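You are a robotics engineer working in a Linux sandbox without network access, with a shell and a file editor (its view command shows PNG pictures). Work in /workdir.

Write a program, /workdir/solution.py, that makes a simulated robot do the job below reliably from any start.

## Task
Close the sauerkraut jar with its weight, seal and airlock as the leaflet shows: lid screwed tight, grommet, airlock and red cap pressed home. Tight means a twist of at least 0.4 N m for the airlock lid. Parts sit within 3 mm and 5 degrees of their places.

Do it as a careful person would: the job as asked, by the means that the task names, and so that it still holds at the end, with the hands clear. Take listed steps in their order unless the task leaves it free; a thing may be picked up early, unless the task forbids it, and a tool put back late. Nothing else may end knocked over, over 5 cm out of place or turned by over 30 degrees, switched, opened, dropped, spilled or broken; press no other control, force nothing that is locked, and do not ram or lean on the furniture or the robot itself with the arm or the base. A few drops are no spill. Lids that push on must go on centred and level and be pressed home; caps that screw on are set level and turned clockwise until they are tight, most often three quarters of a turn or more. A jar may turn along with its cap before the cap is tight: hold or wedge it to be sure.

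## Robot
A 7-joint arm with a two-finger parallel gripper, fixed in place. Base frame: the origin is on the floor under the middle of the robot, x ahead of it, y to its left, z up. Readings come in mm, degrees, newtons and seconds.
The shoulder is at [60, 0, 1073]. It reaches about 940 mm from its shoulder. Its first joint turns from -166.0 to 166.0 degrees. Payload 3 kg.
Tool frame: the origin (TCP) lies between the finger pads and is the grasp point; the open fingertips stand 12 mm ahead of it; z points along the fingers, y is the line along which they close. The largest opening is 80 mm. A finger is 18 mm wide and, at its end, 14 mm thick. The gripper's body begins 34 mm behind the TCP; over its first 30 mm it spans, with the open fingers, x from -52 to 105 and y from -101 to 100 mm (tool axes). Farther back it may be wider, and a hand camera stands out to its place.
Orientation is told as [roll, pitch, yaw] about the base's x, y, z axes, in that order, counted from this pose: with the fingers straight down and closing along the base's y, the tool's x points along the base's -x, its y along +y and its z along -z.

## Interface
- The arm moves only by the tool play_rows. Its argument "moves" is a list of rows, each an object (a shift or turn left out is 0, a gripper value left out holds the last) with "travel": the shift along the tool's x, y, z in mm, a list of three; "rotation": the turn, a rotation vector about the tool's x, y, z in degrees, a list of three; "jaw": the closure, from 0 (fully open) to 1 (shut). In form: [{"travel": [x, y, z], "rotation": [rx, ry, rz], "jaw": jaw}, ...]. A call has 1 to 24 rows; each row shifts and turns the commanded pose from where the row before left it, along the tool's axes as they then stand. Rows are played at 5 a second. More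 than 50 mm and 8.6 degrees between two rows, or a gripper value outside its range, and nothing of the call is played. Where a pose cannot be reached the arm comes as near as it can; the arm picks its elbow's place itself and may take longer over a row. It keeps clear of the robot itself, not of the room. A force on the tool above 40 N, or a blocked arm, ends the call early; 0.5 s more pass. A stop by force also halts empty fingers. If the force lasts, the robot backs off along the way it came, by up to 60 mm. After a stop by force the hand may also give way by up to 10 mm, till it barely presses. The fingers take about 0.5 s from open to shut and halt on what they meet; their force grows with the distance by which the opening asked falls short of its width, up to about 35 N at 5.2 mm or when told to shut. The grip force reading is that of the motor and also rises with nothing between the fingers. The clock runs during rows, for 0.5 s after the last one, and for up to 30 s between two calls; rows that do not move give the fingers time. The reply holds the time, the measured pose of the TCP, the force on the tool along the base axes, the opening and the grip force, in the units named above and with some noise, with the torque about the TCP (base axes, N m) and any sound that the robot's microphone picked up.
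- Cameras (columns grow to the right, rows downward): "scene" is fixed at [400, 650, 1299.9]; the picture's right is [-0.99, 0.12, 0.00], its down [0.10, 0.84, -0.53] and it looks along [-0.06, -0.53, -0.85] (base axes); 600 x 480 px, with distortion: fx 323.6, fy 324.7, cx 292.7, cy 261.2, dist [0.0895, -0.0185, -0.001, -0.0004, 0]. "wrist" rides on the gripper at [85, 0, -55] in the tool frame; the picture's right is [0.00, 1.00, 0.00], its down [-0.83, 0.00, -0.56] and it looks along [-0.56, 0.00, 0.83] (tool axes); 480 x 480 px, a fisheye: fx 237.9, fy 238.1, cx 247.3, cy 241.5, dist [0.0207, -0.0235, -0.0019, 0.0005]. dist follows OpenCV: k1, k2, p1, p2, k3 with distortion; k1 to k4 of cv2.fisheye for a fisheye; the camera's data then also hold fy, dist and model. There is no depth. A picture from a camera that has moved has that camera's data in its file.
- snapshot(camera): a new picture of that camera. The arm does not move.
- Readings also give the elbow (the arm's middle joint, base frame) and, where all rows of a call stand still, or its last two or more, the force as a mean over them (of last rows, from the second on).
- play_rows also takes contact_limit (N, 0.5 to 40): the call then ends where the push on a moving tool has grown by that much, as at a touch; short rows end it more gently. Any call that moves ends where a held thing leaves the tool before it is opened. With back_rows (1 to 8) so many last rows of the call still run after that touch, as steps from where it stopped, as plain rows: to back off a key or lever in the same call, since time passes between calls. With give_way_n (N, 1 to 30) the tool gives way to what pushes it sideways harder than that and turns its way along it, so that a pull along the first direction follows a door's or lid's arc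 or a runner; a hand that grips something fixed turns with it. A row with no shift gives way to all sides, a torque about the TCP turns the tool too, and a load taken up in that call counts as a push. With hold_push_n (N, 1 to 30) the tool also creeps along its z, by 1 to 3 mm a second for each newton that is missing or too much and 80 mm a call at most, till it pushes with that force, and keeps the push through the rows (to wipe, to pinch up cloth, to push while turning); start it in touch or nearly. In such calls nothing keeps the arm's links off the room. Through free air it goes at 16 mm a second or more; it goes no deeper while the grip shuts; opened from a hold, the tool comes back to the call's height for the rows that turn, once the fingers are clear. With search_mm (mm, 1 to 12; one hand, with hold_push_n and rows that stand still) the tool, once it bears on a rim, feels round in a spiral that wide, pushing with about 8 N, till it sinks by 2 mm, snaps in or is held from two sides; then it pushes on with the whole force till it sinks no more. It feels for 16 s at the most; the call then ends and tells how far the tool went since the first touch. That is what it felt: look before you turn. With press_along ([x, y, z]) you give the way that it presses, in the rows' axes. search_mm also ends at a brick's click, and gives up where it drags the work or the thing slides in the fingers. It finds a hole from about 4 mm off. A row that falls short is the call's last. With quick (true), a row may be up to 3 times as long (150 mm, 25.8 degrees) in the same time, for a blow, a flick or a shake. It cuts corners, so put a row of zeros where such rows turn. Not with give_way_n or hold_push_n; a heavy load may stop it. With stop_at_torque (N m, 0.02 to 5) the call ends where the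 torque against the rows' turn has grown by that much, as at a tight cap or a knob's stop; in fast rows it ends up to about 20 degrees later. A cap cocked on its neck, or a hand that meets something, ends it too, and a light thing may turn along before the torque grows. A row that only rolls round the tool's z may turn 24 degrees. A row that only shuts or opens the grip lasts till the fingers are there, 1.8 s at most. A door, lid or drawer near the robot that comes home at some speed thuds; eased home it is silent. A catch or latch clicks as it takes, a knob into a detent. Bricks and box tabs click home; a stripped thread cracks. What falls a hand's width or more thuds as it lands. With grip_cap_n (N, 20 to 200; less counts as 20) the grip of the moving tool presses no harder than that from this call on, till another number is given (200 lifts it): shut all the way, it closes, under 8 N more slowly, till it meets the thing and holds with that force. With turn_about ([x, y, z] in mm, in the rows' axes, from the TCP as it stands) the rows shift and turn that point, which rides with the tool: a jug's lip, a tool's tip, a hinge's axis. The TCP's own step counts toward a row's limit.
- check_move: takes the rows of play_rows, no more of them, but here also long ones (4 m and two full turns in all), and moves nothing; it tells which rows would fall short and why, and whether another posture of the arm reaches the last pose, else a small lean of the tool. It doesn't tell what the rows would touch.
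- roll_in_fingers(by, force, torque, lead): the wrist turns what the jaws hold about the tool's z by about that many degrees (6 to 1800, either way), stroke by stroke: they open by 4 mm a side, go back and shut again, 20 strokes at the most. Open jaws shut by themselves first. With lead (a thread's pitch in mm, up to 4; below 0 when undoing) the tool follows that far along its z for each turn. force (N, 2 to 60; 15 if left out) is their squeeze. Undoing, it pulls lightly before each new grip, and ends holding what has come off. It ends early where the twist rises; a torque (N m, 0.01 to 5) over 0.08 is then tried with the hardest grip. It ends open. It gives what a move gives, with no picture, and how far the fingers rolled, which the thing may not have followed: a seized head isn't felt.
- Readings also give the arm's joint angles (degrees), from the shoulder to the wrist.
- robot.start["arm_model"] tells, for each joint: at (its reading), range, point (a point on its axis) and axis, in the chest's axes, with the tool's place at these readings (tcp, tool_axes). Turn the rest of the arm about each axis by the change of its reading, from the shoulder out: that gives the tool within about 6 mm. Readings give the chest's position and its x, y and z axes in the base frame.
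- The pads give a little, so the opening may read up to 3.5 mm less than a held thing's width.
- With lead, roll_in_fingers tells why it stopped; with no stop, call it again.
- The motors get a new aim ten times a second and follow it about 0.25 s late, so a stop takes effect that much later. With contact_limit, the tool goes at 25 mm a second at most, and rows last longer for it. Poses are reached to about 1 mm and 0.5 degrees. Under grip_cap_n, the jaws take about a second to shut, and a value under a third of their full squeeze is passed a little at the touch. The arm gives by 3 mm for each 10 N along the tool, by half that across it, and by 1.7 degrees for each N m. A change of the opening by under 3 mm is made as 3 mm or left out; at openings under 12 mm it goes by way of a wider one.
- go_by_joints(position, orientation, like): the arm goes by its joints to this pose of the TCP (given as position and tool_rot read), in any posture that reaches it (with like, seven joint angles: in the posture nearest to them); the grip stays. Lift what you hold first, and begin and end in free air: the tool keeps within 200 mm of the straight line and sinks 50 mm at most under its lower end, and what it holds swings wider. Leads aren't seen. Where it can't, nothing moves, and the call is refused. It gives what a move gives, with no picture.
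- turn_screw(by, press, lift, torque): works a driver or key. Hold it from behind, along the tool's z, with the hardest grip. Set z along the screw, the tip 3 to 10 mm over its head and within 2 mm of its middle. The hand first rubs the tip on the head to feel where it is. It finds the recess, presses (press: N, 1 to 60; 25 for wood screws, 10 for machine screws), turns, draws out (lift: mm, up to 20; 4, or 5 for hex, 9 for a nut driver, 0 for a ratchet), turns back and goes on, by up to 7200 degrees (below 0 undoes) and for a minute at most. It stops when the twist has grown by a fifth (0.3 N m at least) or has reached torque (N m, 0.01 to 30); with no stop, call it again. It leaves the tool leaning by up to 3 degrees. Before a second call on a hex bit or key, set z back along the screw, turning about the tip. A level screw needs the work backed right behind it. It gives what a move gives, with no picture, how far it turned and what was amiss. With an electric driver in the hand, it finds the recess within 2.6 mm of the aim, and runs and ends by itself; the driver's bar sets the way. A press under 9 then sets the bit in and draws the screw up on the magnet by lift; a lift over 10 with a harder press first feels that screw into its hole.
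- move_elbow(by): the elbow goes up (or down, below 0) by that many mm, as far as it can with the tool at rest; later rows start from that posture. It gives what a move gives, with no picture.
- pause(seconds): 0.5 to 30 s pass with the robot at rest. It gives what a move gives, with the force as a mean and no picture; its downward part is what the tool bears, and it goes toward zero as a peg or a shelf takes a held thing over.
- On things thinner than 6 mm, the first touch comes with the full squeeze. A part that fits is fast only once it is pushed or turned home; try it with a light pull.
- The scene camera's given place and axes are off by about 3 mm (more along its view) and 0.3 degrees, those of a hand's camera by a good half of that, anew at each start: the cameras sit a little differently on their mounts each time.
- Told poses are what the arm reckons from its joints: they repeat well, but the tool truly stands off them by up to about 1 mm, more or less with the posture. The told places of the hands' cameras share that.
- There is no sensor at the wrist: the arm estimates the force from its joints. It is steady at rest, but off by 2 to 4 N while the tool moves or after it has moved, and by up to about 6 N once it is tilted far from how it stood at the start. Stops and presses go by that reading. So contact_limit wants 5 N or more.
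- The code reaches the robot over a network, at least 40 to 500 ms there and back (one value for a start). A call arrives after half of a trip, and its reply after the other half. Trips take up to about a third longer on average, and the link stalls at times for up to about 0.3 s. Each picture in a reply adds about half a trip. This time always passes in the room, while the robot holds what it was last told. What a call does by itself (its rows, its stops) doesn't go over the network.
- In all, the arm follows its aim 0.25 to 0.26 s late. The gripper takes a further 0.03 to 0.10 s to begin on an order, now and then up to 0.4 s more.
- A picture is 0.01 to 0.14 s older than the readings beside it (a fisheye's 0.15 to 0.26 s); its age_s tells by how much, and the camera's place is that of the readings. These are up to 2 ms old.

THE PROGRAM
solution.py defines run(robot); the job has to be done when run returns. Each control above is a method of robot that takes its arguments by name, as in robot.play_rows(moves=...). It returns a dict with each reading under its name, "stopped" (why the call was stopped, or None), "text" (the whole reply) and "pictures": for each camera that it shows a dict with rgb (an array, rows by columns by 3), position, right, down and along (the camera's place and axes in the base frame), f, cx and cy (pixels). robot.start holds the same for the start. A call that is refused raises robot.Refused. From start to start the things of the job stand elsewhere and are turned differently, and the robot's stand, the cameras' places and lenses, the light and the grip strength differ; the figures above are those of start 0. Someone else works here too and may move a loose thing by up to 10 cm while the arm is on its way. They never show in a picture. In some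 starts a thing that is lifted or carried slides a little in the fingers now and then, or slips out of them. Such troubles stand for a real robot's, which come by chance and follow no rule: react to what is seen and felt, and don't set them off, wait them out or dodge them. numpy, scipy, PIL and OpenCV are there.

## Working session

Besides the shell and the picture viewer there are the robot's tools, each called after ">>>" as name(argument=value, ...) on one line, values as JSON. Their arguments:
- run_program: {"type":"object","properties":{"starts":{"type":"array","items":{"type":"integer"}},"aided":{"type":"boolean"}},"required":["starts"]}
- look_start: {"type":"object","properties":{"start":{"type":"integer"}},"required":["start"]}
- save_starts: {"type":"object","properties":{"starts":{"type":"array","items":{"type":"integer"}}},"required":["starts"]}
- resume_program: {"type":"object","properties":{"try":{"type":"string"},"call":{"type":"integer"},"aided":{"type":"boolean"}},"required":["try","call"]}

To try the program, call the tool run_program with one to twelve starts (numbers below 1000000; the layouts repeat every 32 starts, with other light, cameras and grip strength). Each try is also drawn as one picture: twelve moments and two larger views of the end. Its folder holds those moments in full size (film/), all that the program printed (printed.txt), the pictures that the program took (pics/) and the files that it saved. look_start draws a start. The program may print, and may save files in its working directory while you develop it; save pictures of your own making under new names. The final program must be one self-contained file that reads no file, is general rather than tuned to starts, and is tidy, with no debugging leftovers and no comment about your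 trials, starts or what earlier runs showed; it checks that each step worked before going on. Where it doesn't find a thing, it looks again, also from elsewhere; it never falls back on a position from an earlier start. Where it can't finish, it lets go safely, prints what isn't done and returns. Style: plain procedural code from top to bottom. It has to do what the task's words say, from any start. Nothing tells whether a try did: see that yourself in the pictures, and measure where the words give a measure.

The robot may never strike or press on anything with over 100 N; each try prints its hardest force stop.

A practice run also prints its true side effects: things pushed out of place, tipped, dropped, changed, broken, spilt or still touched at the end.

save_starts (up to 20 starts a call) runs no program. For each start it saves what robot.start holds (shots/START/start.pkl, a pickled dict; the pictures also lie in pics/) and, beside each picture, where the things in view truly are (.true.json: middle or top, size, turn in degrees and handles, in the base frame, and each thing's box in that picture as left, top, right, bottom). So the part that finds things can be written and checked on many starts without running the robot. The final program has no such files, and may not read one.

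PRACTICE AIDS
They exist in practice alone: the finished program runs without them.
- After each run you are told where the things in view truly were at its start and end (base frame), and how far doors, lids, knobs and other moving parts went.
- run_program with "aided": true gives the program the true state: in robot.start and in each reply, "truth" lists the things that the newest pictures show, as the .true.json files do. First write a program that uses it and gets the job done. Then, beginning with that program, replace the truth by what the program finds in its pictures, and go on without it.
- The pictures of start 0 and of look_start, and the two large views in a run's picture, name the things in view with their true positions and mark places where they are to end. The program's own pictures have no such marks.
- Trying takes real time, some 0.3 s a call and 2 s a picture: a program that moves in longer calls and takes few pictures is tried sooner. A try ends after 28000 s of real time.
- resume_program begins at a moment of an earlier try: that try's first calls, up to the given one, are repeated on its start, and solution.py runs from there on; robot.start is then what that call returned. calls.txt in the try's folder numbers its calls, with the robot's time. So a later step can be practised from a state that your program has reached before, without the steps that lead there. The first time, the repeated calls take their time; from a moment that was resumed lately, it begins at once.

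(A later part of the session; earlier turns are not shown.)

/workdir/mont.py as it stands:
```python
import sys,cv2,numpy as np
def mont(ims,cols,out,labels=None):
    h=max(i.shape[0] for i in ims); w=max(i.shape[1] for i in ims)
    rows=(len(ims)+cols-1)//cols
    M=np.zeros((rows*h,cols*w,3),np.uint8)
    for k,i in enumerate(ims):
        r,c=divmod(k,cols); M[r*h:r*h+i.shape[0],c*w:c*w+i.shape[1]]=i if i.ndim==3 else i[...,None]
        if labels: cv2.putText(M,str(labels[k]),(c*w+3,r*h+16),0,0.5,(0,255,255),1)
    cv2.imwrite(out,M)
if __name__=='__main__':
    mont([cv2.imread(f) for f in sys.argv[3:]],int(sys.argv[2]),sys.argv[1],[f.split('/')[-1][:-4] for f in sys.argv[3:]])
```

View /workdir/tmp/sc0.png

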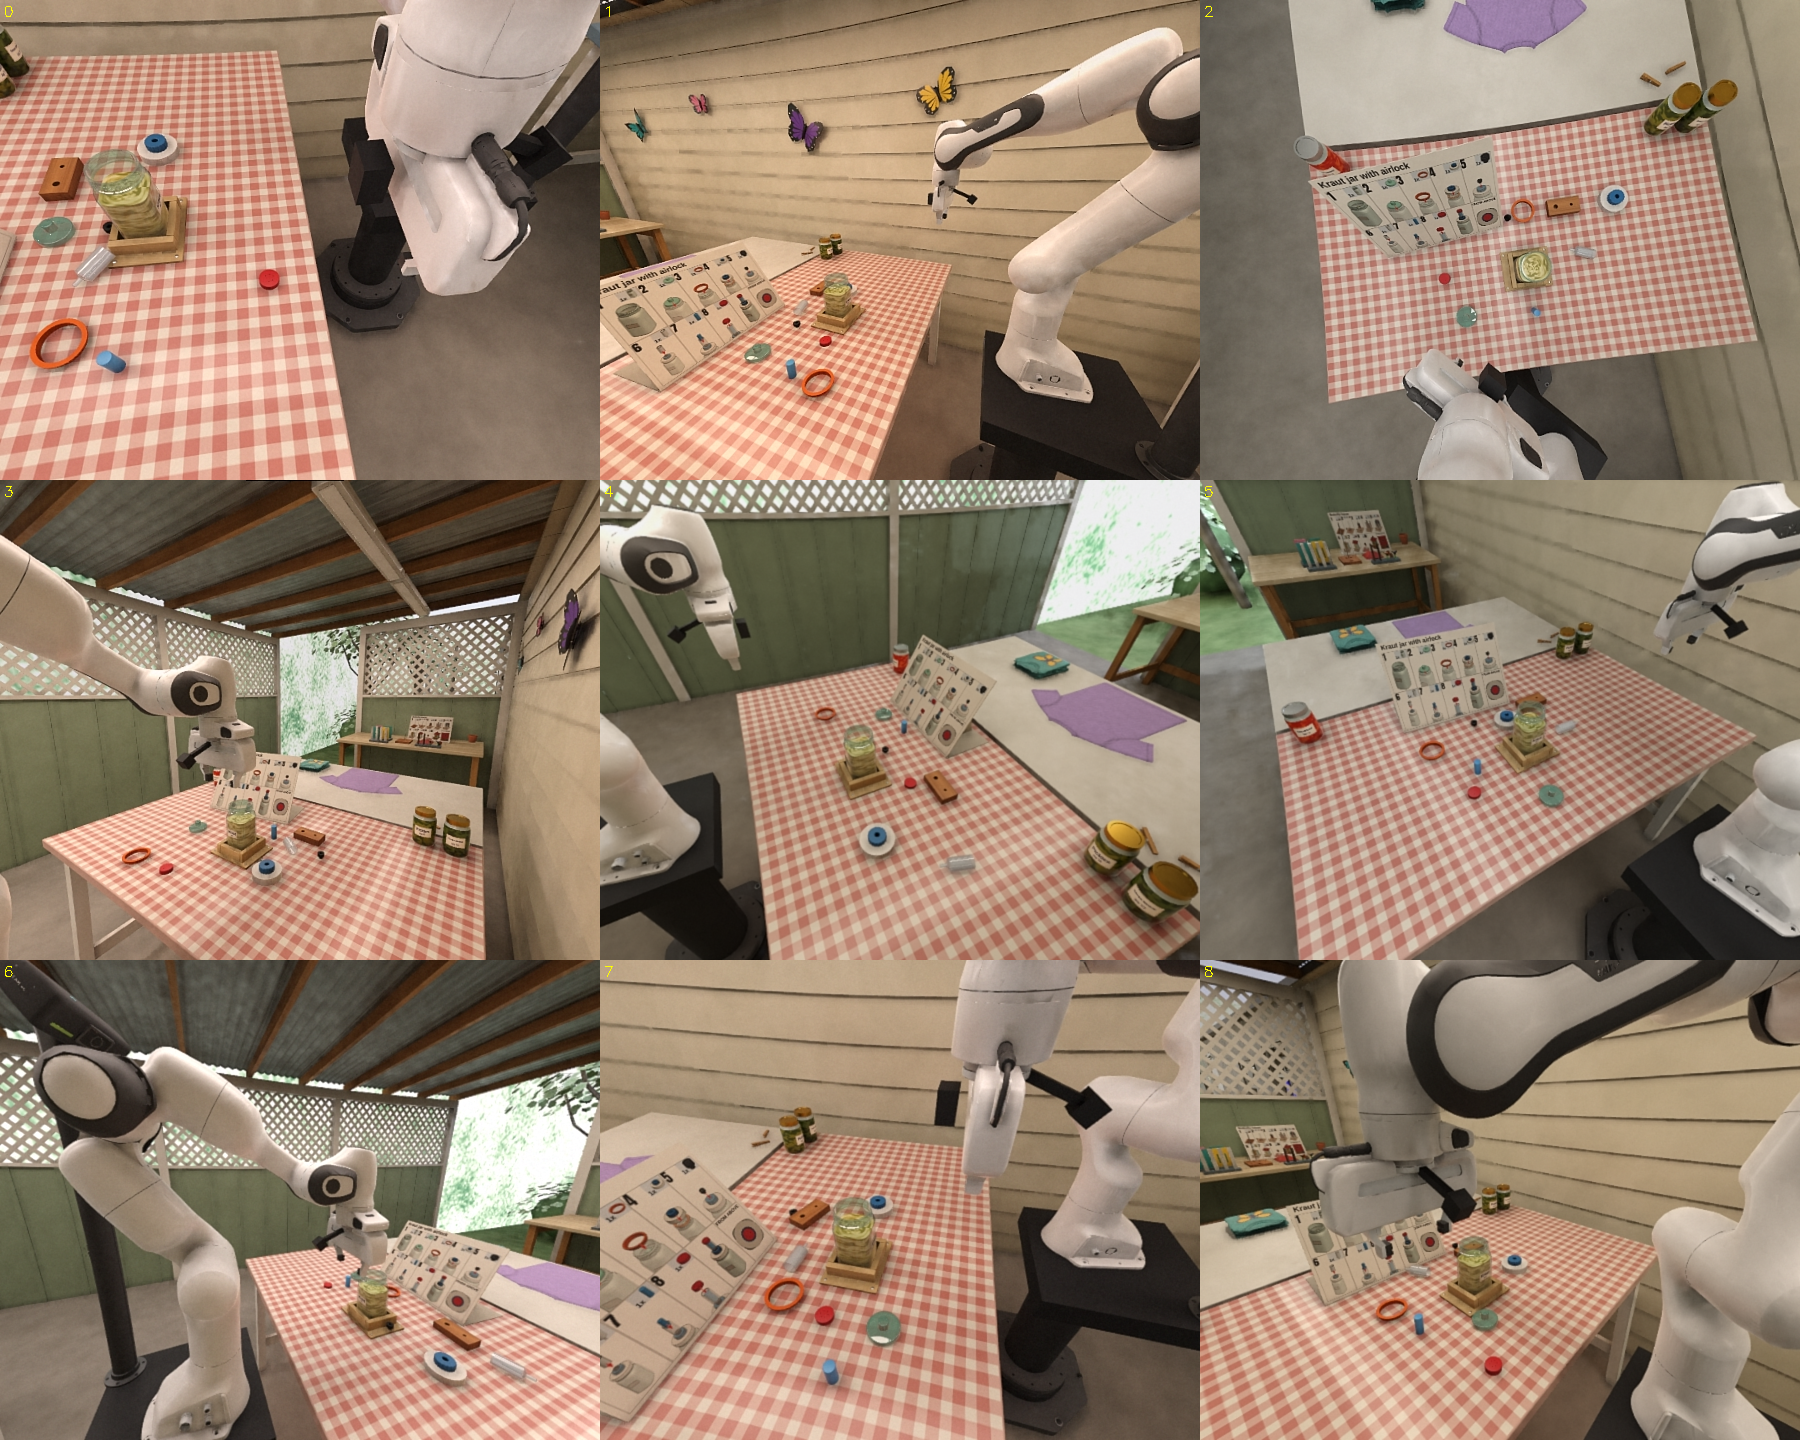

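```bash
cd /workdir; ls; python3 - <<'E'
from mont import *
import pickle,json
mont([cv2.imread(f'shots/{s}/pics/000_wrist.png') for s in range(12)],4,f'tmp/wr0.png',list(range(12)))
for s in range(20,40):
    d=pickle.load(open(f'shots/{s}/start.pkl','rb'))
    print(s,d['position'],d['pictures']['scene']['position'],d['pictures']['scene']['f'],d['pictures']['wrist']['f'],d['pictures']['wrist']['model'])
    T={}
    for c in('scene','wrist'):
        for t in json.load(open(f'shots/{s}/pics/000_{c}.true.json'))['things']: T[t['name']]=t
    print('    ',' | '.join(f"{n.split()[-1]} {[int(x) for x in T[n]['centre']]} {T[n]['tilt']}" for n in sorted(T)))
E
```

```text
mont.py
pics
runs
shots
start0
tmp
20 [441.8, 77.2, 1120.8] [ 220.   650.  1459.9] 268.0 237.9 fisheye
     body [784, 244, 757] 90 | cap [804, 335, 746] 0 | float [491, 372, 765] 0 | lid [591, -43, 758] 0 | weight [588, 478, 758] 0 | seal [649, 356, 746] 0 | grommet [739, 77, 749] 0 | jar [595, 150, 832] 0
21 [390.1, 129.0, 1067.8] [ 400.   500.  1459.9] 300.8 237.9 fisheye
     body [786, 241, 757] 90 | cap [744, 327, 746] 0 | float [708, 197, 765] 0 | lid [594, -12, 758] 0 | weight [449, 324, 758] 0 | seal [624, 445, 746] 0 | grommet [852, 45, 749] 0 | jar [595, 200, 832] 0
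22 [280.4, 484.3, 1118.3] [ 400.   650.  1299.9] 253.8 237.9 fisheye
     body [903, 19, 757] 90 | cap [722, 415, 746] 0 | float [530, 267, 765] 0 | lid [729, 109, 758] 0 | weight [557, 347, 758] 0 | seal [723, 251, 746] 0 | grommet [750, 305, 749] 0
23 [98.8, 493.0, 1124.1] [ 400.   650.  1459.9] 201.4 237.9 fisheye
     body [632, 451, 757] 90 | cap [232, 396, 746] 0 | float [391, 668, 765] 0 | lid [638, 272, 758] 0 | weight [589, 603, 758] 0 | seal [293, 605, 746] 0 | grommet [643, 548, 749] 0
24 [209.8, 394.4, 1118.1] [ 220.  -500.  1459.9] 229.0 237.9 fisheye
     body [717, -9, 757] 90 | cap [774, 247, 746] 0 | float [656, 360, 765] 0 | lid [765, 103, 758] 0 | weight [738, 353, 758] 0 | seal [524, 267, 746] 0 | grommet [660, -57, 749] 0
25 [436.2, 145.8, 1132.7] [ 400.   500.  1459.9] 256.2 237.9 fisheye
     body [692, -31, 757] 90 | cap [655, 339, 746] 0 | float [438, 403, 765] 0 | lid [648, -199, 758] 0 | weight [753, 128, 758] 0 | seal [769, 302, 746] 0 | grommet [602, -101, 749] 0 | jar [595, 100, 832] 0
26 [521.7, -128.5, 1045.1] [ 399.9  649.4 1459.3] 290.4 237.9 fisheye
     body [704, -206, 757] 90 | cap [627, 373, 746] 0 | float [658, 210, 765] 0 | lid [549, -131, 758] 0 | block [795, -110, 752] 0 | weight [440, 160, 758] 0 | seal [754, 223, 746] 0 | grommet [731, -46, 749] 0 | jar [595, 50, 832] 0
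27 [275.4, 434.6, 1059.4] [ 400.   500.  1299.9] 281.4 237.9 fisheye
     body [636, -158, 757] 90 | cap [726, 61, 746] 0 | float [520, 218, 765] 0 | lid [520, -67, 758] 0 | weight [679, 290, 758] 0 | seal [430, 354, 746] 0 | grommet [777, 127, 749] 0
28 [436.6, 83.0, 1108.8] [ 400. -500. 1460.] 313.6 237.9 fisheye
     body [659, -76, 757] 90 | cap [684, 351, 746] 0 | float [457, 376, 765] 0 | lid [554, -92, 758] 0 | weight [802, 235, 758] 0 | seal [751, 80, 746] 0 | grommet [721, 169, 749] 0 | jar [595, 100, 832] 0
29 [123.9, 466.1, 1148.7] [ 220.   650.  1459.9] 243.0 237.9 fisheye
     body [684, 427, 757] 90 | cap [357, 631, 746] 0 | float [473, 588, 765] 0 | lid [664, 296, 758] 0 | weight [411, 282, 758] 0 | seal [648, 548, 746] 0 | grommet [565, 620, 749] 0
30 [388.2, 134.5, 1073.4] [ 400.  -500.  1459.9] 243.4 237.9 fisheye
     body [755, 39, 757] 90 | cap [819, 433, 746] 0 | float [475, 368, 765] 0 | lid [646, -77, 758] 0 | weight [518, 275, 758] 0 | seal [762, 172, 746] 0 | grommet [746, -125, 749] 0 | jar [595, 100, 832] 0
31 [418.6, 51.4, 1096.3] [  50.  500. 1300.] 321.2 237.9 fisheye
     body [798, -53, 757] 90 | cap [746, 175, 746] 0 | float [583, 88, 765] 0 | lid [700, -354, 758] 0 | weight [539, -297, 758] 0 | seal [597, 0, 746] 0 | grommet [873, -37, 749] 0 | jar [645, -150, 832] 0
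32 [403.0, 79.6, 1148.3] [ 400.   650.  1459.9] 257.1 237.9 fisheye
     body [736, 291, 760] 81 | cap [408, 347, 746] 0 | float [666, 476, 765] 0 | lid [648, -45, 758] 0 | weight [829, 187, 758] 0 | seal [760, 427, 746] 0 | grommet [722, 192, 749] 0 | jar [645, 200, 832] 0
33 [442.1, 38.1, 1095.3] [  50.   650.  1459.9] 213.8 237.9 fisheye
     body [872, 2, 757] 90 | cap [662, 135, 746] 0 | float [668, 277, 765] 0 | lid [773, -181, 758] 0 | weight [825, 250, 758] 0 | seal [581, 276, 746] 0 | grommet [811, 101, 749] 0 | jar [695, 0, 832] 0
34 [101.2, 454.9, 1148.0] [ 400.  -500.  1459.9] 239.9 237.9 fisheye
     body [653, 304, 757] 90 | cap [291, 630, 746] 0 | float [390, 312, 765] 0 | lid [868, 325, 758] 0 | weight [234, 489, 758] 0 | seal [651, 554, 746] 0 | grommet [601, 581, 750] 57
35 [453.0, -174.2, 1057.3] [  50. -500. 1300.] 271.4 237.9 fisheye
     body [801, 20, 757] 90 | cap [491, 277, 746] 0 | float [826, 107, 765] 0 | lid [644, -5, 758] 0 | weight [712, 412, 758] 0 | seal [479, 425, 746] 0 | grommet [813, -104, 749] 0
36 [367.3, 130.8, 1101.9] [ 400.  -500.  1459.9] 290.5 237.9 fisheye
     body [696, -389, 757] 90 | cap [719, -105, 746] 0 | float [821, 143, 765] 0 | lid [546, -247, 758] 0 | weight [791, 272, 758] 0 | seal [576, 377, 746] 0 | grommet [708, 67, 749] 0 | jar [595, 0, 832] 0
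37 [398.3, -127.1, 1073.3] [ 220.   500.  1299.9] 262.1 237.9 fisheye
     body [607, 15, 757] 90 | cap [529, 434, 746] 0 | float [597, 386, 765] 0 | lid [754, 179, 758] 0 | weight [406, 250, 758] 0 | seal [750, 475, 746] 0 | grommet [798, 292, 749] 0
38 [422.6, 51.9, 1053.2] [  50.  -500.  1299.9] 261.9 237.9 fisheye
     body [800, -203, 757] 90 | cap [560, 347, 746] 0 | float [648, 318, 765] 0 | lid [638, -138, 758] 0 | weight [740, 369, 758] 0 | seal [786, 208, 746] 0 | grommet [612, 27, 757] 0 | jar [595, 100, 832] 0
39 [391.6, 290.9, 1109.1] [ 400.   650.  1299.9] 280.4 237.9 fisheye
     body [746, 223, 757] 90 | cap [617, 361, 746] 0 | float [556, 469, 765] 0 | lid [602, -20, 758] 0 | weight [488, 362, 758] 0 | seal [725, 331, 746] 0 | grommet [840, 68, 749] 0 | jar [595, 200, 832] 0
```

```bash
cd /workdir; cat > lib0.py <<'E'
import numpy as np, cv2, pickle
from scipy.spatial.transform import Rotation as Rot
R0=np.diag([-1.,1.,-1.])
def rot_of(r): return Rot.from_euler('xyz',r,degrees=True).as_matrix()@R0
def rpy_of(R): return Rot.from_matrix(R@R0).as_euler('xyz',degrees=True)
def pose(r): return np.array(r['position'],float),rot_of(r['tool_rot'])
def rows_to(p0,Ra,p1,Rb,step=45,turn=8,jaw=None):
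    rv=Rot.from_matrix(Ra.T@Rb).as_rotvec(degrees=True)
    n=int(max(1,np.ceil(np.linalg.norm(p1-p0)/step),np.ceil(np.linalg.norm(rv)/turn)))
    rows=[];R=Ra
    for i in range(n):
        row={'travel':(R.T@(p1-p0)/n).tolist(),'rotation':(rv/n).tolist()}
        if jaw is not None: row['jaw']=jaw
        rows.append(row);R=R@Rot.from_rotvec(rv/n,degrees=True).as_matrix()
    return rows
class S: pass
def init(robot):
    S.robot=robot;S.r=robot.start;S.log=[]
def move(p,R=None,jaw=None,step=45,turn=8,**kw):
    p0,Ra=pose(S.r)
    if R is None:R=Ra
    p=np.array(p,float)
    rows=rows_to(p0,Ra,p,R,step,turn,jaw)
    for i in range(0,len(rows),24):
        S.r=S.robot.play_rows(moves=rows[i:i+24],**kw)
        if S.r['stopped']:print('STOP',S.r['stopped']);break
    q,Q=pose(S.r)
    print('move',p.round(1),'err',(q-p).round(1),Rot.from_matrix(Q@R.T).as_rotvec(degrees=True).round(1),'F',S.r['ft_force'],'T',S.r['torque'],'open',S.r['opening'],'J',S.r['joint angles'],list(S.r.get('pictures',{})))
    return S.r
def snap(name,cam='wrist'):
    r=S.robot.snapshot(camera=cam)
    pickle.dump(r,open(name+'.pkl','wb'))
    return r
CAM=np.array([85.,0,-55])
E
cat lib0.py > solution.py; cat >> solution.py <<'E'
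def run(robot):
    init(robot)
    print(robot.start.get('truth'))
    T={t['name']:t for t in robot.start['truth']}
    move([600,400,1080],rot_of([0,0,0]))
    print(S.r['text'])
    r=snap('a0');print(r['text']); print(r.keys())
    move([760,400,980],rot_of([0,-25,0]));snap('a1')
    move([800,330,960],rot_of([0,-25,0]));snap('a2')
    move([800,470,960],rot_of([0,-25,0]));snap('a3')
    move([650,400,1000],rot_of([0,0,0]))
    for n in ['jar seal','airlock float','airlock cap']:
        c=np.array(T[n]['centre'])
        move([c[0],c[1],830],rot_of([0,0,0]));snap(n.split()[-1])
    move([450,350,1050],rot_of([0,0,0]))
    move([645,200,1050],rot_of([0,0,0]));snap('jar0')
    move([645,200,960],rot_of([0,0,0]));snap('jar1')
    move([645,200,1050],rot_of([0,0,0]))
    move([648,-45,1050],rot_of([0,0,0]))
    move([648,-45,830],rot_of([0,0,0]));snap('lid')
    move([830,20,840],rot_of([0,0,0]));snap('block')
    move([830,20,1050],rot_of([0,0,0]))
    move([800,300,1050],rot_of([0,0,-60]))
    move([736,291,950],rot_of([0,0,-60]));snap('body0')
    move([829,187,840],rot_of([0,0,-90]));snap('weight')
    print([t for t in S.r['truth']])
E
```

```text
(no output)
```

>>> run_program(starts=[0], aided=true)

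```text
start 0: the program ran to its end; ended at 43 s after 32 calls; force stops 0; side effects: none; picture: runs/004_start0/film.png
truly, at the start (base frame, mm): glass pickling weight middle [829.0, 187.0, 758.0], turned -85.0 degrees; jar seal middle [760.0, 427.0, 746.0], turned -129.0 degrees; airlock float middle [666.0, 476.0, 765.0], turned 8.0 degrees; airlock lid middle [648.0, -45.0, 758.0], turned -5.0 degrees; rubber grommet middle [722.0, 192.0, 749.0], turned -58.0 degrees; airlock body middle [736.0, 291.0, 760.0], turned 50.0 degrees; airlock cap middle [408.0, 347.0, 746.0], turned -100.0 degrees
truly, at the end (base frame, mm): glass pickling weight middle [829.0, 187.0, 758.0], turned -85.0 degrees; jar seal middle [760.0, 427.0, 746.0], turned -129.0 degrees; airlock float middle [666.0, 476.0, 765.0], turned 8.0 degrees; airlock lid middle [648.0, -45.0, 758.0], turned -5.0 degrees; rubber grommet middle [722.0, 192.0, 749.0], turned -58.0 degrees; airlock body middle [736.0, 291.0, 760.0], turned 50.0 degrees; airlock cap middle [408.0, 347.0, 746.0], turned -100.0 degrees; drying block middle [845.0, 40.0, 752.0], turned -90.0 degrees; sauerkraut jar middle [645.0, 200.0, 832.0], turned -90.0 degrees; airlock leaflet middle [987.0, 400.0, 873.0], turned -88.0 degrees
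 F [0.5, 0.1, 1.2] T [-0.08, 0.24, 0.03] open 79.9 J [20.2, 9.2, -25.9, 111.1, 4.8, 60.7, -8.2] []
move [648. -45. 830.] err [ 0.3 -0.5 -0.9] [-0.1  0.  -0.1] F [0.6, -1.1, 1.3] T [-0.07, 0.28, 0.18] open 79.9 J [16.8, 30.3, -21.0, 117.9, 18.3, 34.8, -16.6] []
move [830.  20. 840.] err [-0.6 -0.2  0.6] [-0.2  0.2 -0.1] F [0.8, -2.1, 0.3] T [0.02, 0.14, 0.28] open 79.9 J [12.7, 59.0, -18.2, 63.1, 17.7, 60.6, -5.8] []
move [ 830.   20. 1050.] err [-1.1 -0.1 -0.4] [ 0.3 -0.2 -0.1] F [1.5, -1.2, -1.1] T [0.03, 0.31, 0.04] open 79.9 J [10.8, 48.6, -18.6, 50.0, 14.3, 82.9, -3.5] []
move [ 800.  300. 1050.] err [  4.3 -53.8   0.3] [ 0.  -0.2 11.1] F [2.1, -1.1, 0.2] T [0.16, 0.3, 0.05] open 79.9 J [23.2, 62.9, -19.8, 23.8, 17.7, 94.3, 64.2] []
move [736. 291. 950.] err [ 0.1 -1.5  0.3] [-0.2 -0.1 -0.1] F [1.3, -2.6, 0.3] T [0.29, 0.29, 0.05] open 79.9 J [39.2, 42.8, -22.4, 76.2, 16.6, 64.1, 75.1] []
move [829. 187. 840.] err [ 0.6  2.6 -0.4] [0.  0.  0.2] F [2.2, -0.6, 1.7] T [-0.09, 0.39, -0.04] open 79.9 J [25.2, 67.4, -23.6, 49.0, 23.6, 67.4, 95.9] []
[{'name': 'glass pickling weight', 'centre': [829.0, 187.0, 758.0], 'size': [70.0, 70.0, 36.0], 'yaw': -85.0, 'tilt': 0, 'foot_top_z': [740.0, 776.0]}, {'name': 'jar seal', 'centre': [760.0, 427.0, 746.0], 'size': [83.0, 83.0, 13.0], 'yaw': -129.0, 'tilt': 0, 'foot_top_z': [740.0, 753.0]}, {'name': 'airlock float', 'centre': [666.0, 476.0, 765.0], 'size': [22.0, 22.0, 50.0], 'yaw': 8.0, 'tilt': 0, 'foot_top_z': [740.0, 790.0]}, {'name': 'airlock lid', 'centre': [648.0, -45.0, 758.0], 'size': [93.0, 93.0, 37.0], 'yaw': -5.0, 'tilt': 0, 'foot_top_z': [740.0, 777.0]}, {'name': 'rubber grommet', 'centre': [722.0, 192.0, 749.0], 'size': [24.0, 23.0, 19.0], 'yaw': -58.0, 'tilt': 0, 'foot_top_z': [740.0, 759.0]}, {'name': 'airlock body',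 'centre': [736.0, 291.0, 760.0], 'size': [34.0, 34.0, 84.0], 'yaw': 50.0, 'tilt': 81, 'foot_top_z': [736.0, 783.0]}, {'name': 'airlock cap', 'centre': [408.0, 347.0, 746.0], 'size': [40.0, 40.0, 13.0], 'yaw': -100.0, 'tilt': 0, 'foot_top_z': [740.0, 753.0]}, {'name': 'drying block', 'centre': [845.0, 40.0, 752.0], 'size': [110.0, 56.0, 24.0], 'yaw': -90.0, 'tilt': 0, 'foot_top_z': [740.0, 764.0]}, {'name': 'sauerkraut jar', 'centre': [645.0, 200.0, 832.0], 'size': [88.0, 88.0, 168.0], 'yaw': -90.0, 'tilt': 0, 'foot_top_z': [748.0, 916.0]}, {'name': 'airlock leaflet', 'centre': [987.0, 400.0, 873.0], 'size': [420.0, 193.0, 265.0], 'yaw': -88.0, 'tilt': 0, 'foot_top_z': [740.0, 1005.0]}]
```

```bash
cd /workdir; ls runs/004_start0 runs/004_start0/*/; cat runs/004_start0/printed.txt | cut -c1-300; cat runs/004_start0/calls.txt | cut -c1-200
```

```text
runs/004_start0:
a0.pkl
a1.pkl
a2.pkl
a3.pkl
block.pkl
body0.pkl
calls.txt
cap.pkl
film
film.png
float.pkl
jar0.pkl
jar1.pkl
lid.pkl
pics
printed.txt
seal.pkl
solution.py
weight.pkl

runs/004_start0/film/:
00_0s.png
01_6s.png
02_6s.png
03_11s.png
04_19s.png
05_24s.png
06_24s.png
07_30s.png
08_36s.png
09_42s.png
10_42s.png
11_43s.png

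runs/004_start0/pics/:
000_scene.json
000_scene.png
000_wrist.json
000_wrist.png
002_wrist.json
002_wrist.png
004_wrist.json
004_wrist.png
007_wrist.json
007_wrist.png
009_wrist.json
009_wrist.png
013_wrist.json
013_wrist.png
015_wrist.json
015_wrist.png
018_wrist.json
018_wrist.png
022_wrist.json
022_wrist.png
024_wrist.json
024_wrist.png
029_wrist.json
029_wrist.png
031_wrist.json
031_wrist.png
036_wrist.json
036_wrist.png
039_wrist.json
039_wrist.png
[{'name': 'glass pickling weight', 'centre': [829.0, 187.0, 758.0], 'size': [70.0, 70.0, 36.0], 'yaw': -85.0, 'tilt': 0, 'foot_top_z': [740.0, 776.0]}, {'name': 'jar seal', 'centre': [760.0, 427.0, 746.0], 'size': [83.0, 83.0, 13.0], 'yaw': -129.0, 'tilt': 0, 'foot_top_z': [740.0, 753.0]}, {'name': 
move [ 600.  400. 1080.] err [0.7 0.2 0.3] [-0.1  0.2  0. ] F [0.5, -1.1, 0.4] T [-0.03, 0.27, 0.06] open 79.9 J [43.8, 22.3, -8.9, 86.9, 3.6, 71.2, 34.4] []
clock: 2.4
position: [600.7, 400.2, 1080.3]
tool_rot: [-0.1, 0.2, 0.0]
ft_force: [0.5, -1.1, 0.4]
torque: [-0.03, 0.27, 0.06]
opening: 79.9
finger_force: 0.1
joint angles: [43.8, 22.3, -8.9, 86.9, 3.6, 71.2, 34.4]
elbow: [209.9, 126.0, 1334.0]
joints allow a turn about the tool's z of: [90.0, -250.0]
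chest position: [0.1, 0.1, 1073.2]
chest axes: [[1.0, -0.0001, 0.0], [0.0001, 1.0, 0.0], [0.0, 0.0, 1.0]]
taken
dict_keys(['stopped', 'text', 'taken', 'truth', 'pictures'])
move [760. 400. 980.] err [-0.7  0.2  1.4] [ 0.3 -0.1  0.1] F [1.0, -1.7, 2.0] T [0.04, 0.33, 0.07] open 79.9 J [43.2, 43.0, -16.0, 77.2, -3.9, 39.7, 35.9] []
move [800. 330. 960.] err [-0.4  0.8 -0.8] [ 0.2 -0.2  0.2] F [1.0, -2.1, 1.1] T [0.19, 0.23, 0.09] open 79.9 J [36.0, 44.7, -14.4, 77.6, -1.9, 36.0, 28.8] []
move [800. 470. 960.] err [ 0.5 -8.9 -1.3] [-0.3  0.1 -0.1] F [0.1, -1.4, 2.3] T [0.11, 0.39, 0.06] open 79.9 J [37.8, 74.4, -14.0, 22.7, -1.5, 63.1, 36.9] []
move [ 650.  400. 1000.] err [-0.9  0.3  0.5] [0.1 0.  0. ] F [0.9, -0.9, 1.8] T [0.17, 0.36, 0.09] open 79.9 J [41.9, 33.2, -10.0, 81.9, 6.1, 65.3, 30.9] []
move [760. 427. 830.] err [-12.3  -4.3  19.1] [ 0.  -0.1  0.1] F [1.0, -0.8, 1.1] T [0.09, 0.2, 0.03] open 79.9 J [33.3, 78.5, -6.9, 23.6, 6.9, 78.0, 30.4] []
move [666. 476. 830.] err [ 0.  -0.3  0.1] [-0.  -0.2 -0.1] F [0.1, -1.7, 1.1] T [0.16, 0.16, 0.05] open 79.9 J [41.2, 58.4, -4.9, 63.5, 4.7, 58.1, 36.2] []
move [408. 347. 830.] err [-0.2  1.3  1.2] [0.  0.1 0. ] F [0.8, -1.9, 1.1] T [0.24, 0.26, 0.04] open 79.9 J [49.6, 16.6, -4.2, 138.8, 3.0, 24.8, 42.9] []
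move [ 450.  350. 1050.] err [-0.3 -0.7  0. ] [ 0.   0.2 -0.1] F [0.4, -0.3, -0.2] T [-0.04, 0.1, 0.08] open 79.9 J [46.9, -2.7, -5.0, 125.0, -0.2, 57.9, 42.1] []
move [ 645.  200. 1050.] err [0.1 0.6 0.2] [-0.1 -0.1  0.1] F [0.5, -1.8, 0.2] T [0.12, 0.28, 0.12] open 79.9 J [36.8, 13.8, -19.4, 104.6, 5.0, 62.4, 15.6] []
move [645. 200. 960.] err [-0.2  0.5 -0.1] [-0.1 -0.1  0.1] F [0.9, -0.3, 0.7] T [0.06, 0.07, 0.0] open 79.9 J [35.5, 19.7, -17.8, 110.2, 7.5, 51.1, 14.0] []
move [ 645.  200. 1050.] err [ 1.  -0.3 -0.3] [ 0.   0.2 -0.4] F [0.5, -1.0, 0.1] T [0.01, 0.26, 0.22] open 79.9 J [35.4, 14.0, -18.1, 104.2, 4.9, 62.8, 16.0] []
move [ 648.  -45. 1050.] err [ 0.8 -0.7  0.2] [ 0.2 -0.1  0.4] F [0.5, 0.1, 1.2] T [-0.08, 0.24, 0.03] open 79.9 J [20.2, 9.2, -25.9, 111.1, 4.8, 60.7, -8.2] []
move [648. -45. 830.] err [ 0.3 -0.5 -0.9] [-0.1  0.  -0.1] F [0.6, -1.1, 1.3] T [-0.07, 0.28, 0.18] open 79.9 J [16.8, 30.3, -21.0, 117.9, 18.3, 34.8, -16.6] []
move [830.  20. 840.] err [-0.6 -0.2  0.6] [-0.2  0.2 -0.1] F [0.8, -2.1, 0.3] T [0.02, 0.14, 0.28] open 79.9 J [12.7, 59.0, -18.2, 63.1, 17.7, 60.6, -5.8] []
move [ 830.   20. 1050.] err [-1.1 -0.1 -0.4] [ 0.3 -0.2 -0.1] F [1.5, -1.2, -1.1] T [0.03, 0.31, 0.04] open 79.9 J [10.8, 48.6, -18.6, 50.0, 14.3, 82.9, -3.5] []
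move [ 800.  300. 1050.] err [  4.3 -53.8   0.3] [ 0.  -0.2 11.1] F [2.1, -1.1, 0.2] T [0.16, 0.3, 0.05] open 79.9 J [23.2, 62.9, -19.8, 23.8, 17.7, 94.3, 64.2] []
move [736. 291. 950.] err [ 0.1 -1.5  0.3] [-0.2 -0.1 -0.1] F [1.3, -2.6, 0.3] T [0.29, 0.29, 0.05] open 79.9 J [39.2, 42.8, -22.4, 76.2, 16.6, 64.1, 75.1] []
move [829. 187. 840.] err [ 0.6  2.6 -0.4] [0.  0.  0.2] F [2.2, -0.6, 1.7] T [-0.09, 0.39, -0.04] open 79.9 J [25.2, 67.4, -23.6, 49.0, 23.6, 67.4, 95.9] []
[{'name': 'glass pickling weight', 'centre': [829.0, 187.0, 758.0], 'size': [70.0, 70.0, 36.0], 'yaw': -85.0, 'tilt': 0, 'foot_top_z': [740.0, 776.0]}, {'name': 'jar seal', 'centre': [760.0, 427.0, 746.0], 'size': [83.0, 83.0, 13.0], 'yaw': -129.0, 'tilt': 0, 'foot_top_z': [740.0, 753.0]}, {'name': 
1 2.4 s play_rows
2 2.7 s snapshot
3 4.6 s play_rows
4 4.9 s snapshot
5 6.2 s play_rows
6 6.5 s snapshot
7 8.5 s play_rows
8 8.8 s snapshot
9 11.5 s play_rows
10 13.6 s play_rows
11 13.9 s snapshot
12 15.8 s play_rows
13 16.1 s snapshot
14 18.6 s play_rows
15 18.8 s snapshot
16 20.9 s play_rows
17 23.6 s play_rows
18 23.9 s snapshot
19 25.4 s play_rows
20 25.7 s snapshot
21 28.0 s play_rows
22 29.9 s play_rows
23 31.7 s play_rows
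24 32.0 s snapshot
25 33.9 s play_rows
26 34.2 s snapshot
27 36.1 s play_rows
28 38.6 s play_rows
29 40.5 s play_rows
30 40.7 s snapshot
31 42.5 s play_rows
32 42.8 s snapshot
```

View /workdir/runs/004_start0/film.png

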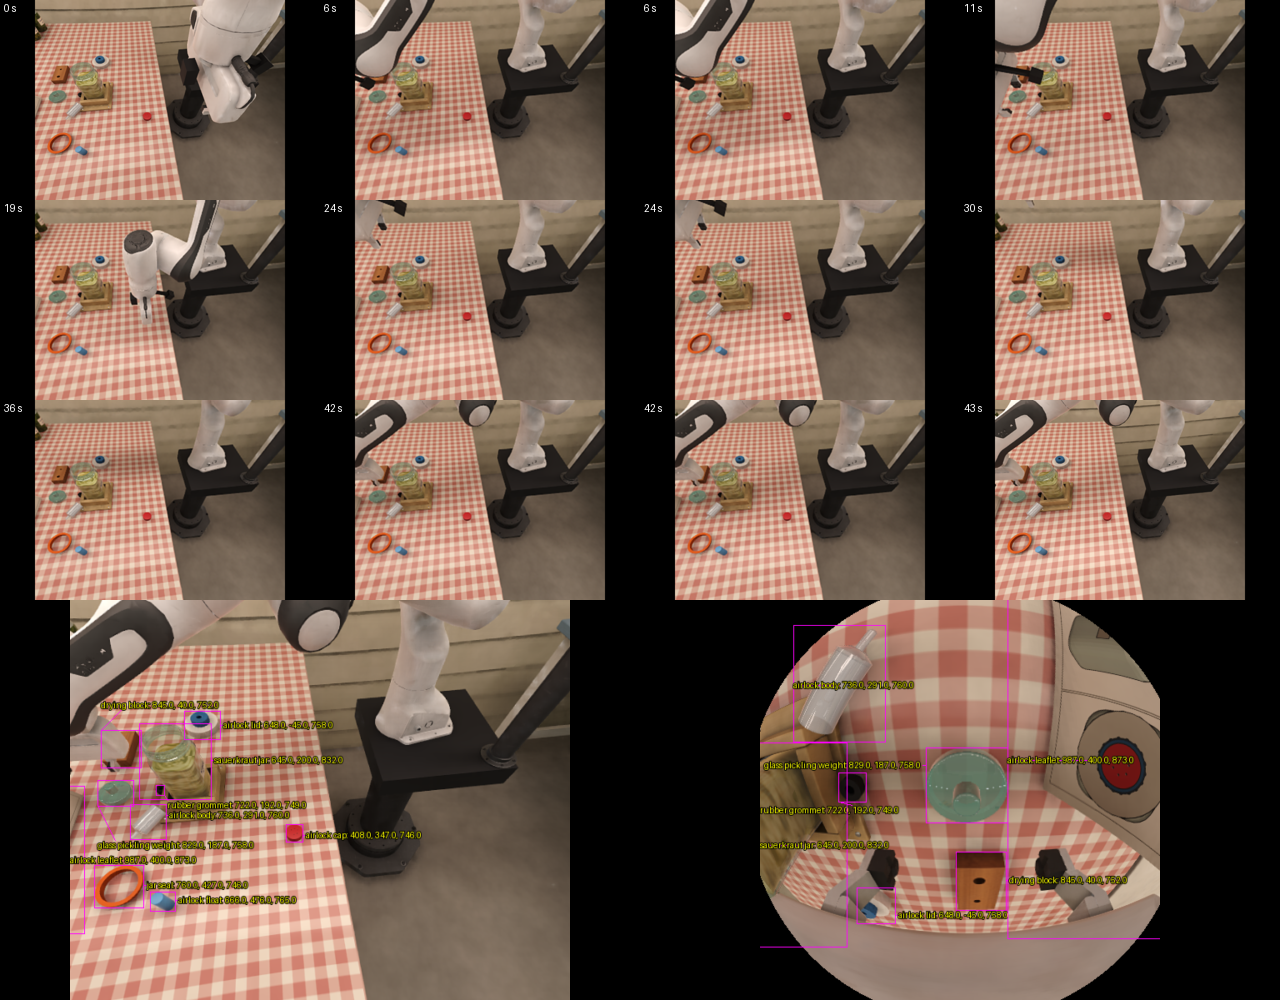

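```bash
cd /workdir; cat > cam.py <<'E'
import numpy as np, cv2, pickle, json
def load(f):
    if f.endswith('.pkl'):
        r=pickle.load(open(f,'rb')); return list(r['pictures'].values())[-1]
    p=json.load(open(f[:-4]+'.json')); p['rgb']=cv2.imread(f)[...,::-1].copy()
    for k in('position','right','down','along','dist'):p[k]=np.array(p[k],float)
    return p
def project(pic,P):
    d=np.asarray(P,float)-pic['position']
    x,y,z=d@pic['right'],d@pic['down'],d@pic['along'];k=pic['dist']
    if pic['model']=='fisheye':
        r=np.maximum(np.hypot(x,y),1e-9);t=np.arctan2(r,z);t2=t*t
        s=t*(1+t2*(k[0]+t2*(k[1]+t2*(k[2]+t2*k[3]))))/r;u,v=x*s,y*s
    else:
        x,y=x/z,y/z;r2=x*x+y*y;s=1+r2*(k[0]+r2*(k[1]+r2*k[4]))
        u=x*s+2*k[2]*x*y+k[3]*(r2+2*x*x);v=y*s+k[2]*(r2+2*y*y)+2*k[3]*x*y
    return np.stack([pic['cx']+pic['f']*u,pic['cy']+pic['fy']*v],-1)
def plane(pic,c,ex,ey,w,h,res):
    a,b=np.meshgrid((np.arange(int(w/res))+.5)*res-w/2,(np.arange(int(h/res))+.5)*res-h/2)
    uv=project(pic,np.array(c)+a[...,None]*np.array(ex)+b[...,None]*np.array(ey)).astype(np.float32)
    return cv2.remap(pic['rgb'],uv[...,0],uv[...,1],cv2.INTER_CUBIC)[...,::-1]
E
python3 - <<'E'
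from cam import *; from mont import mont
ims=[]
for n in ['a2','a3']:
    p=load(f'runs/004_start0/{n}.pkl')
    ims.append(plane(p,[965,400,873],[0.035,-1,0],[-.5,0,-.866],480,340,0.33))
mont(ims,1,'tmp/leaf.png')
mont([cv2.resize(load(f'runs/004_start0/{n}.pkl')['rgb'][...,::-1],None,fx=1.3,fy=1.3,interpolation=cv2.INTER_CUBIC) for n in ['seal','float','cap','jar0','jar1','lid','block','body0','weight']],3,'tmp/parts.png')
E
```

```text
(no output)
```

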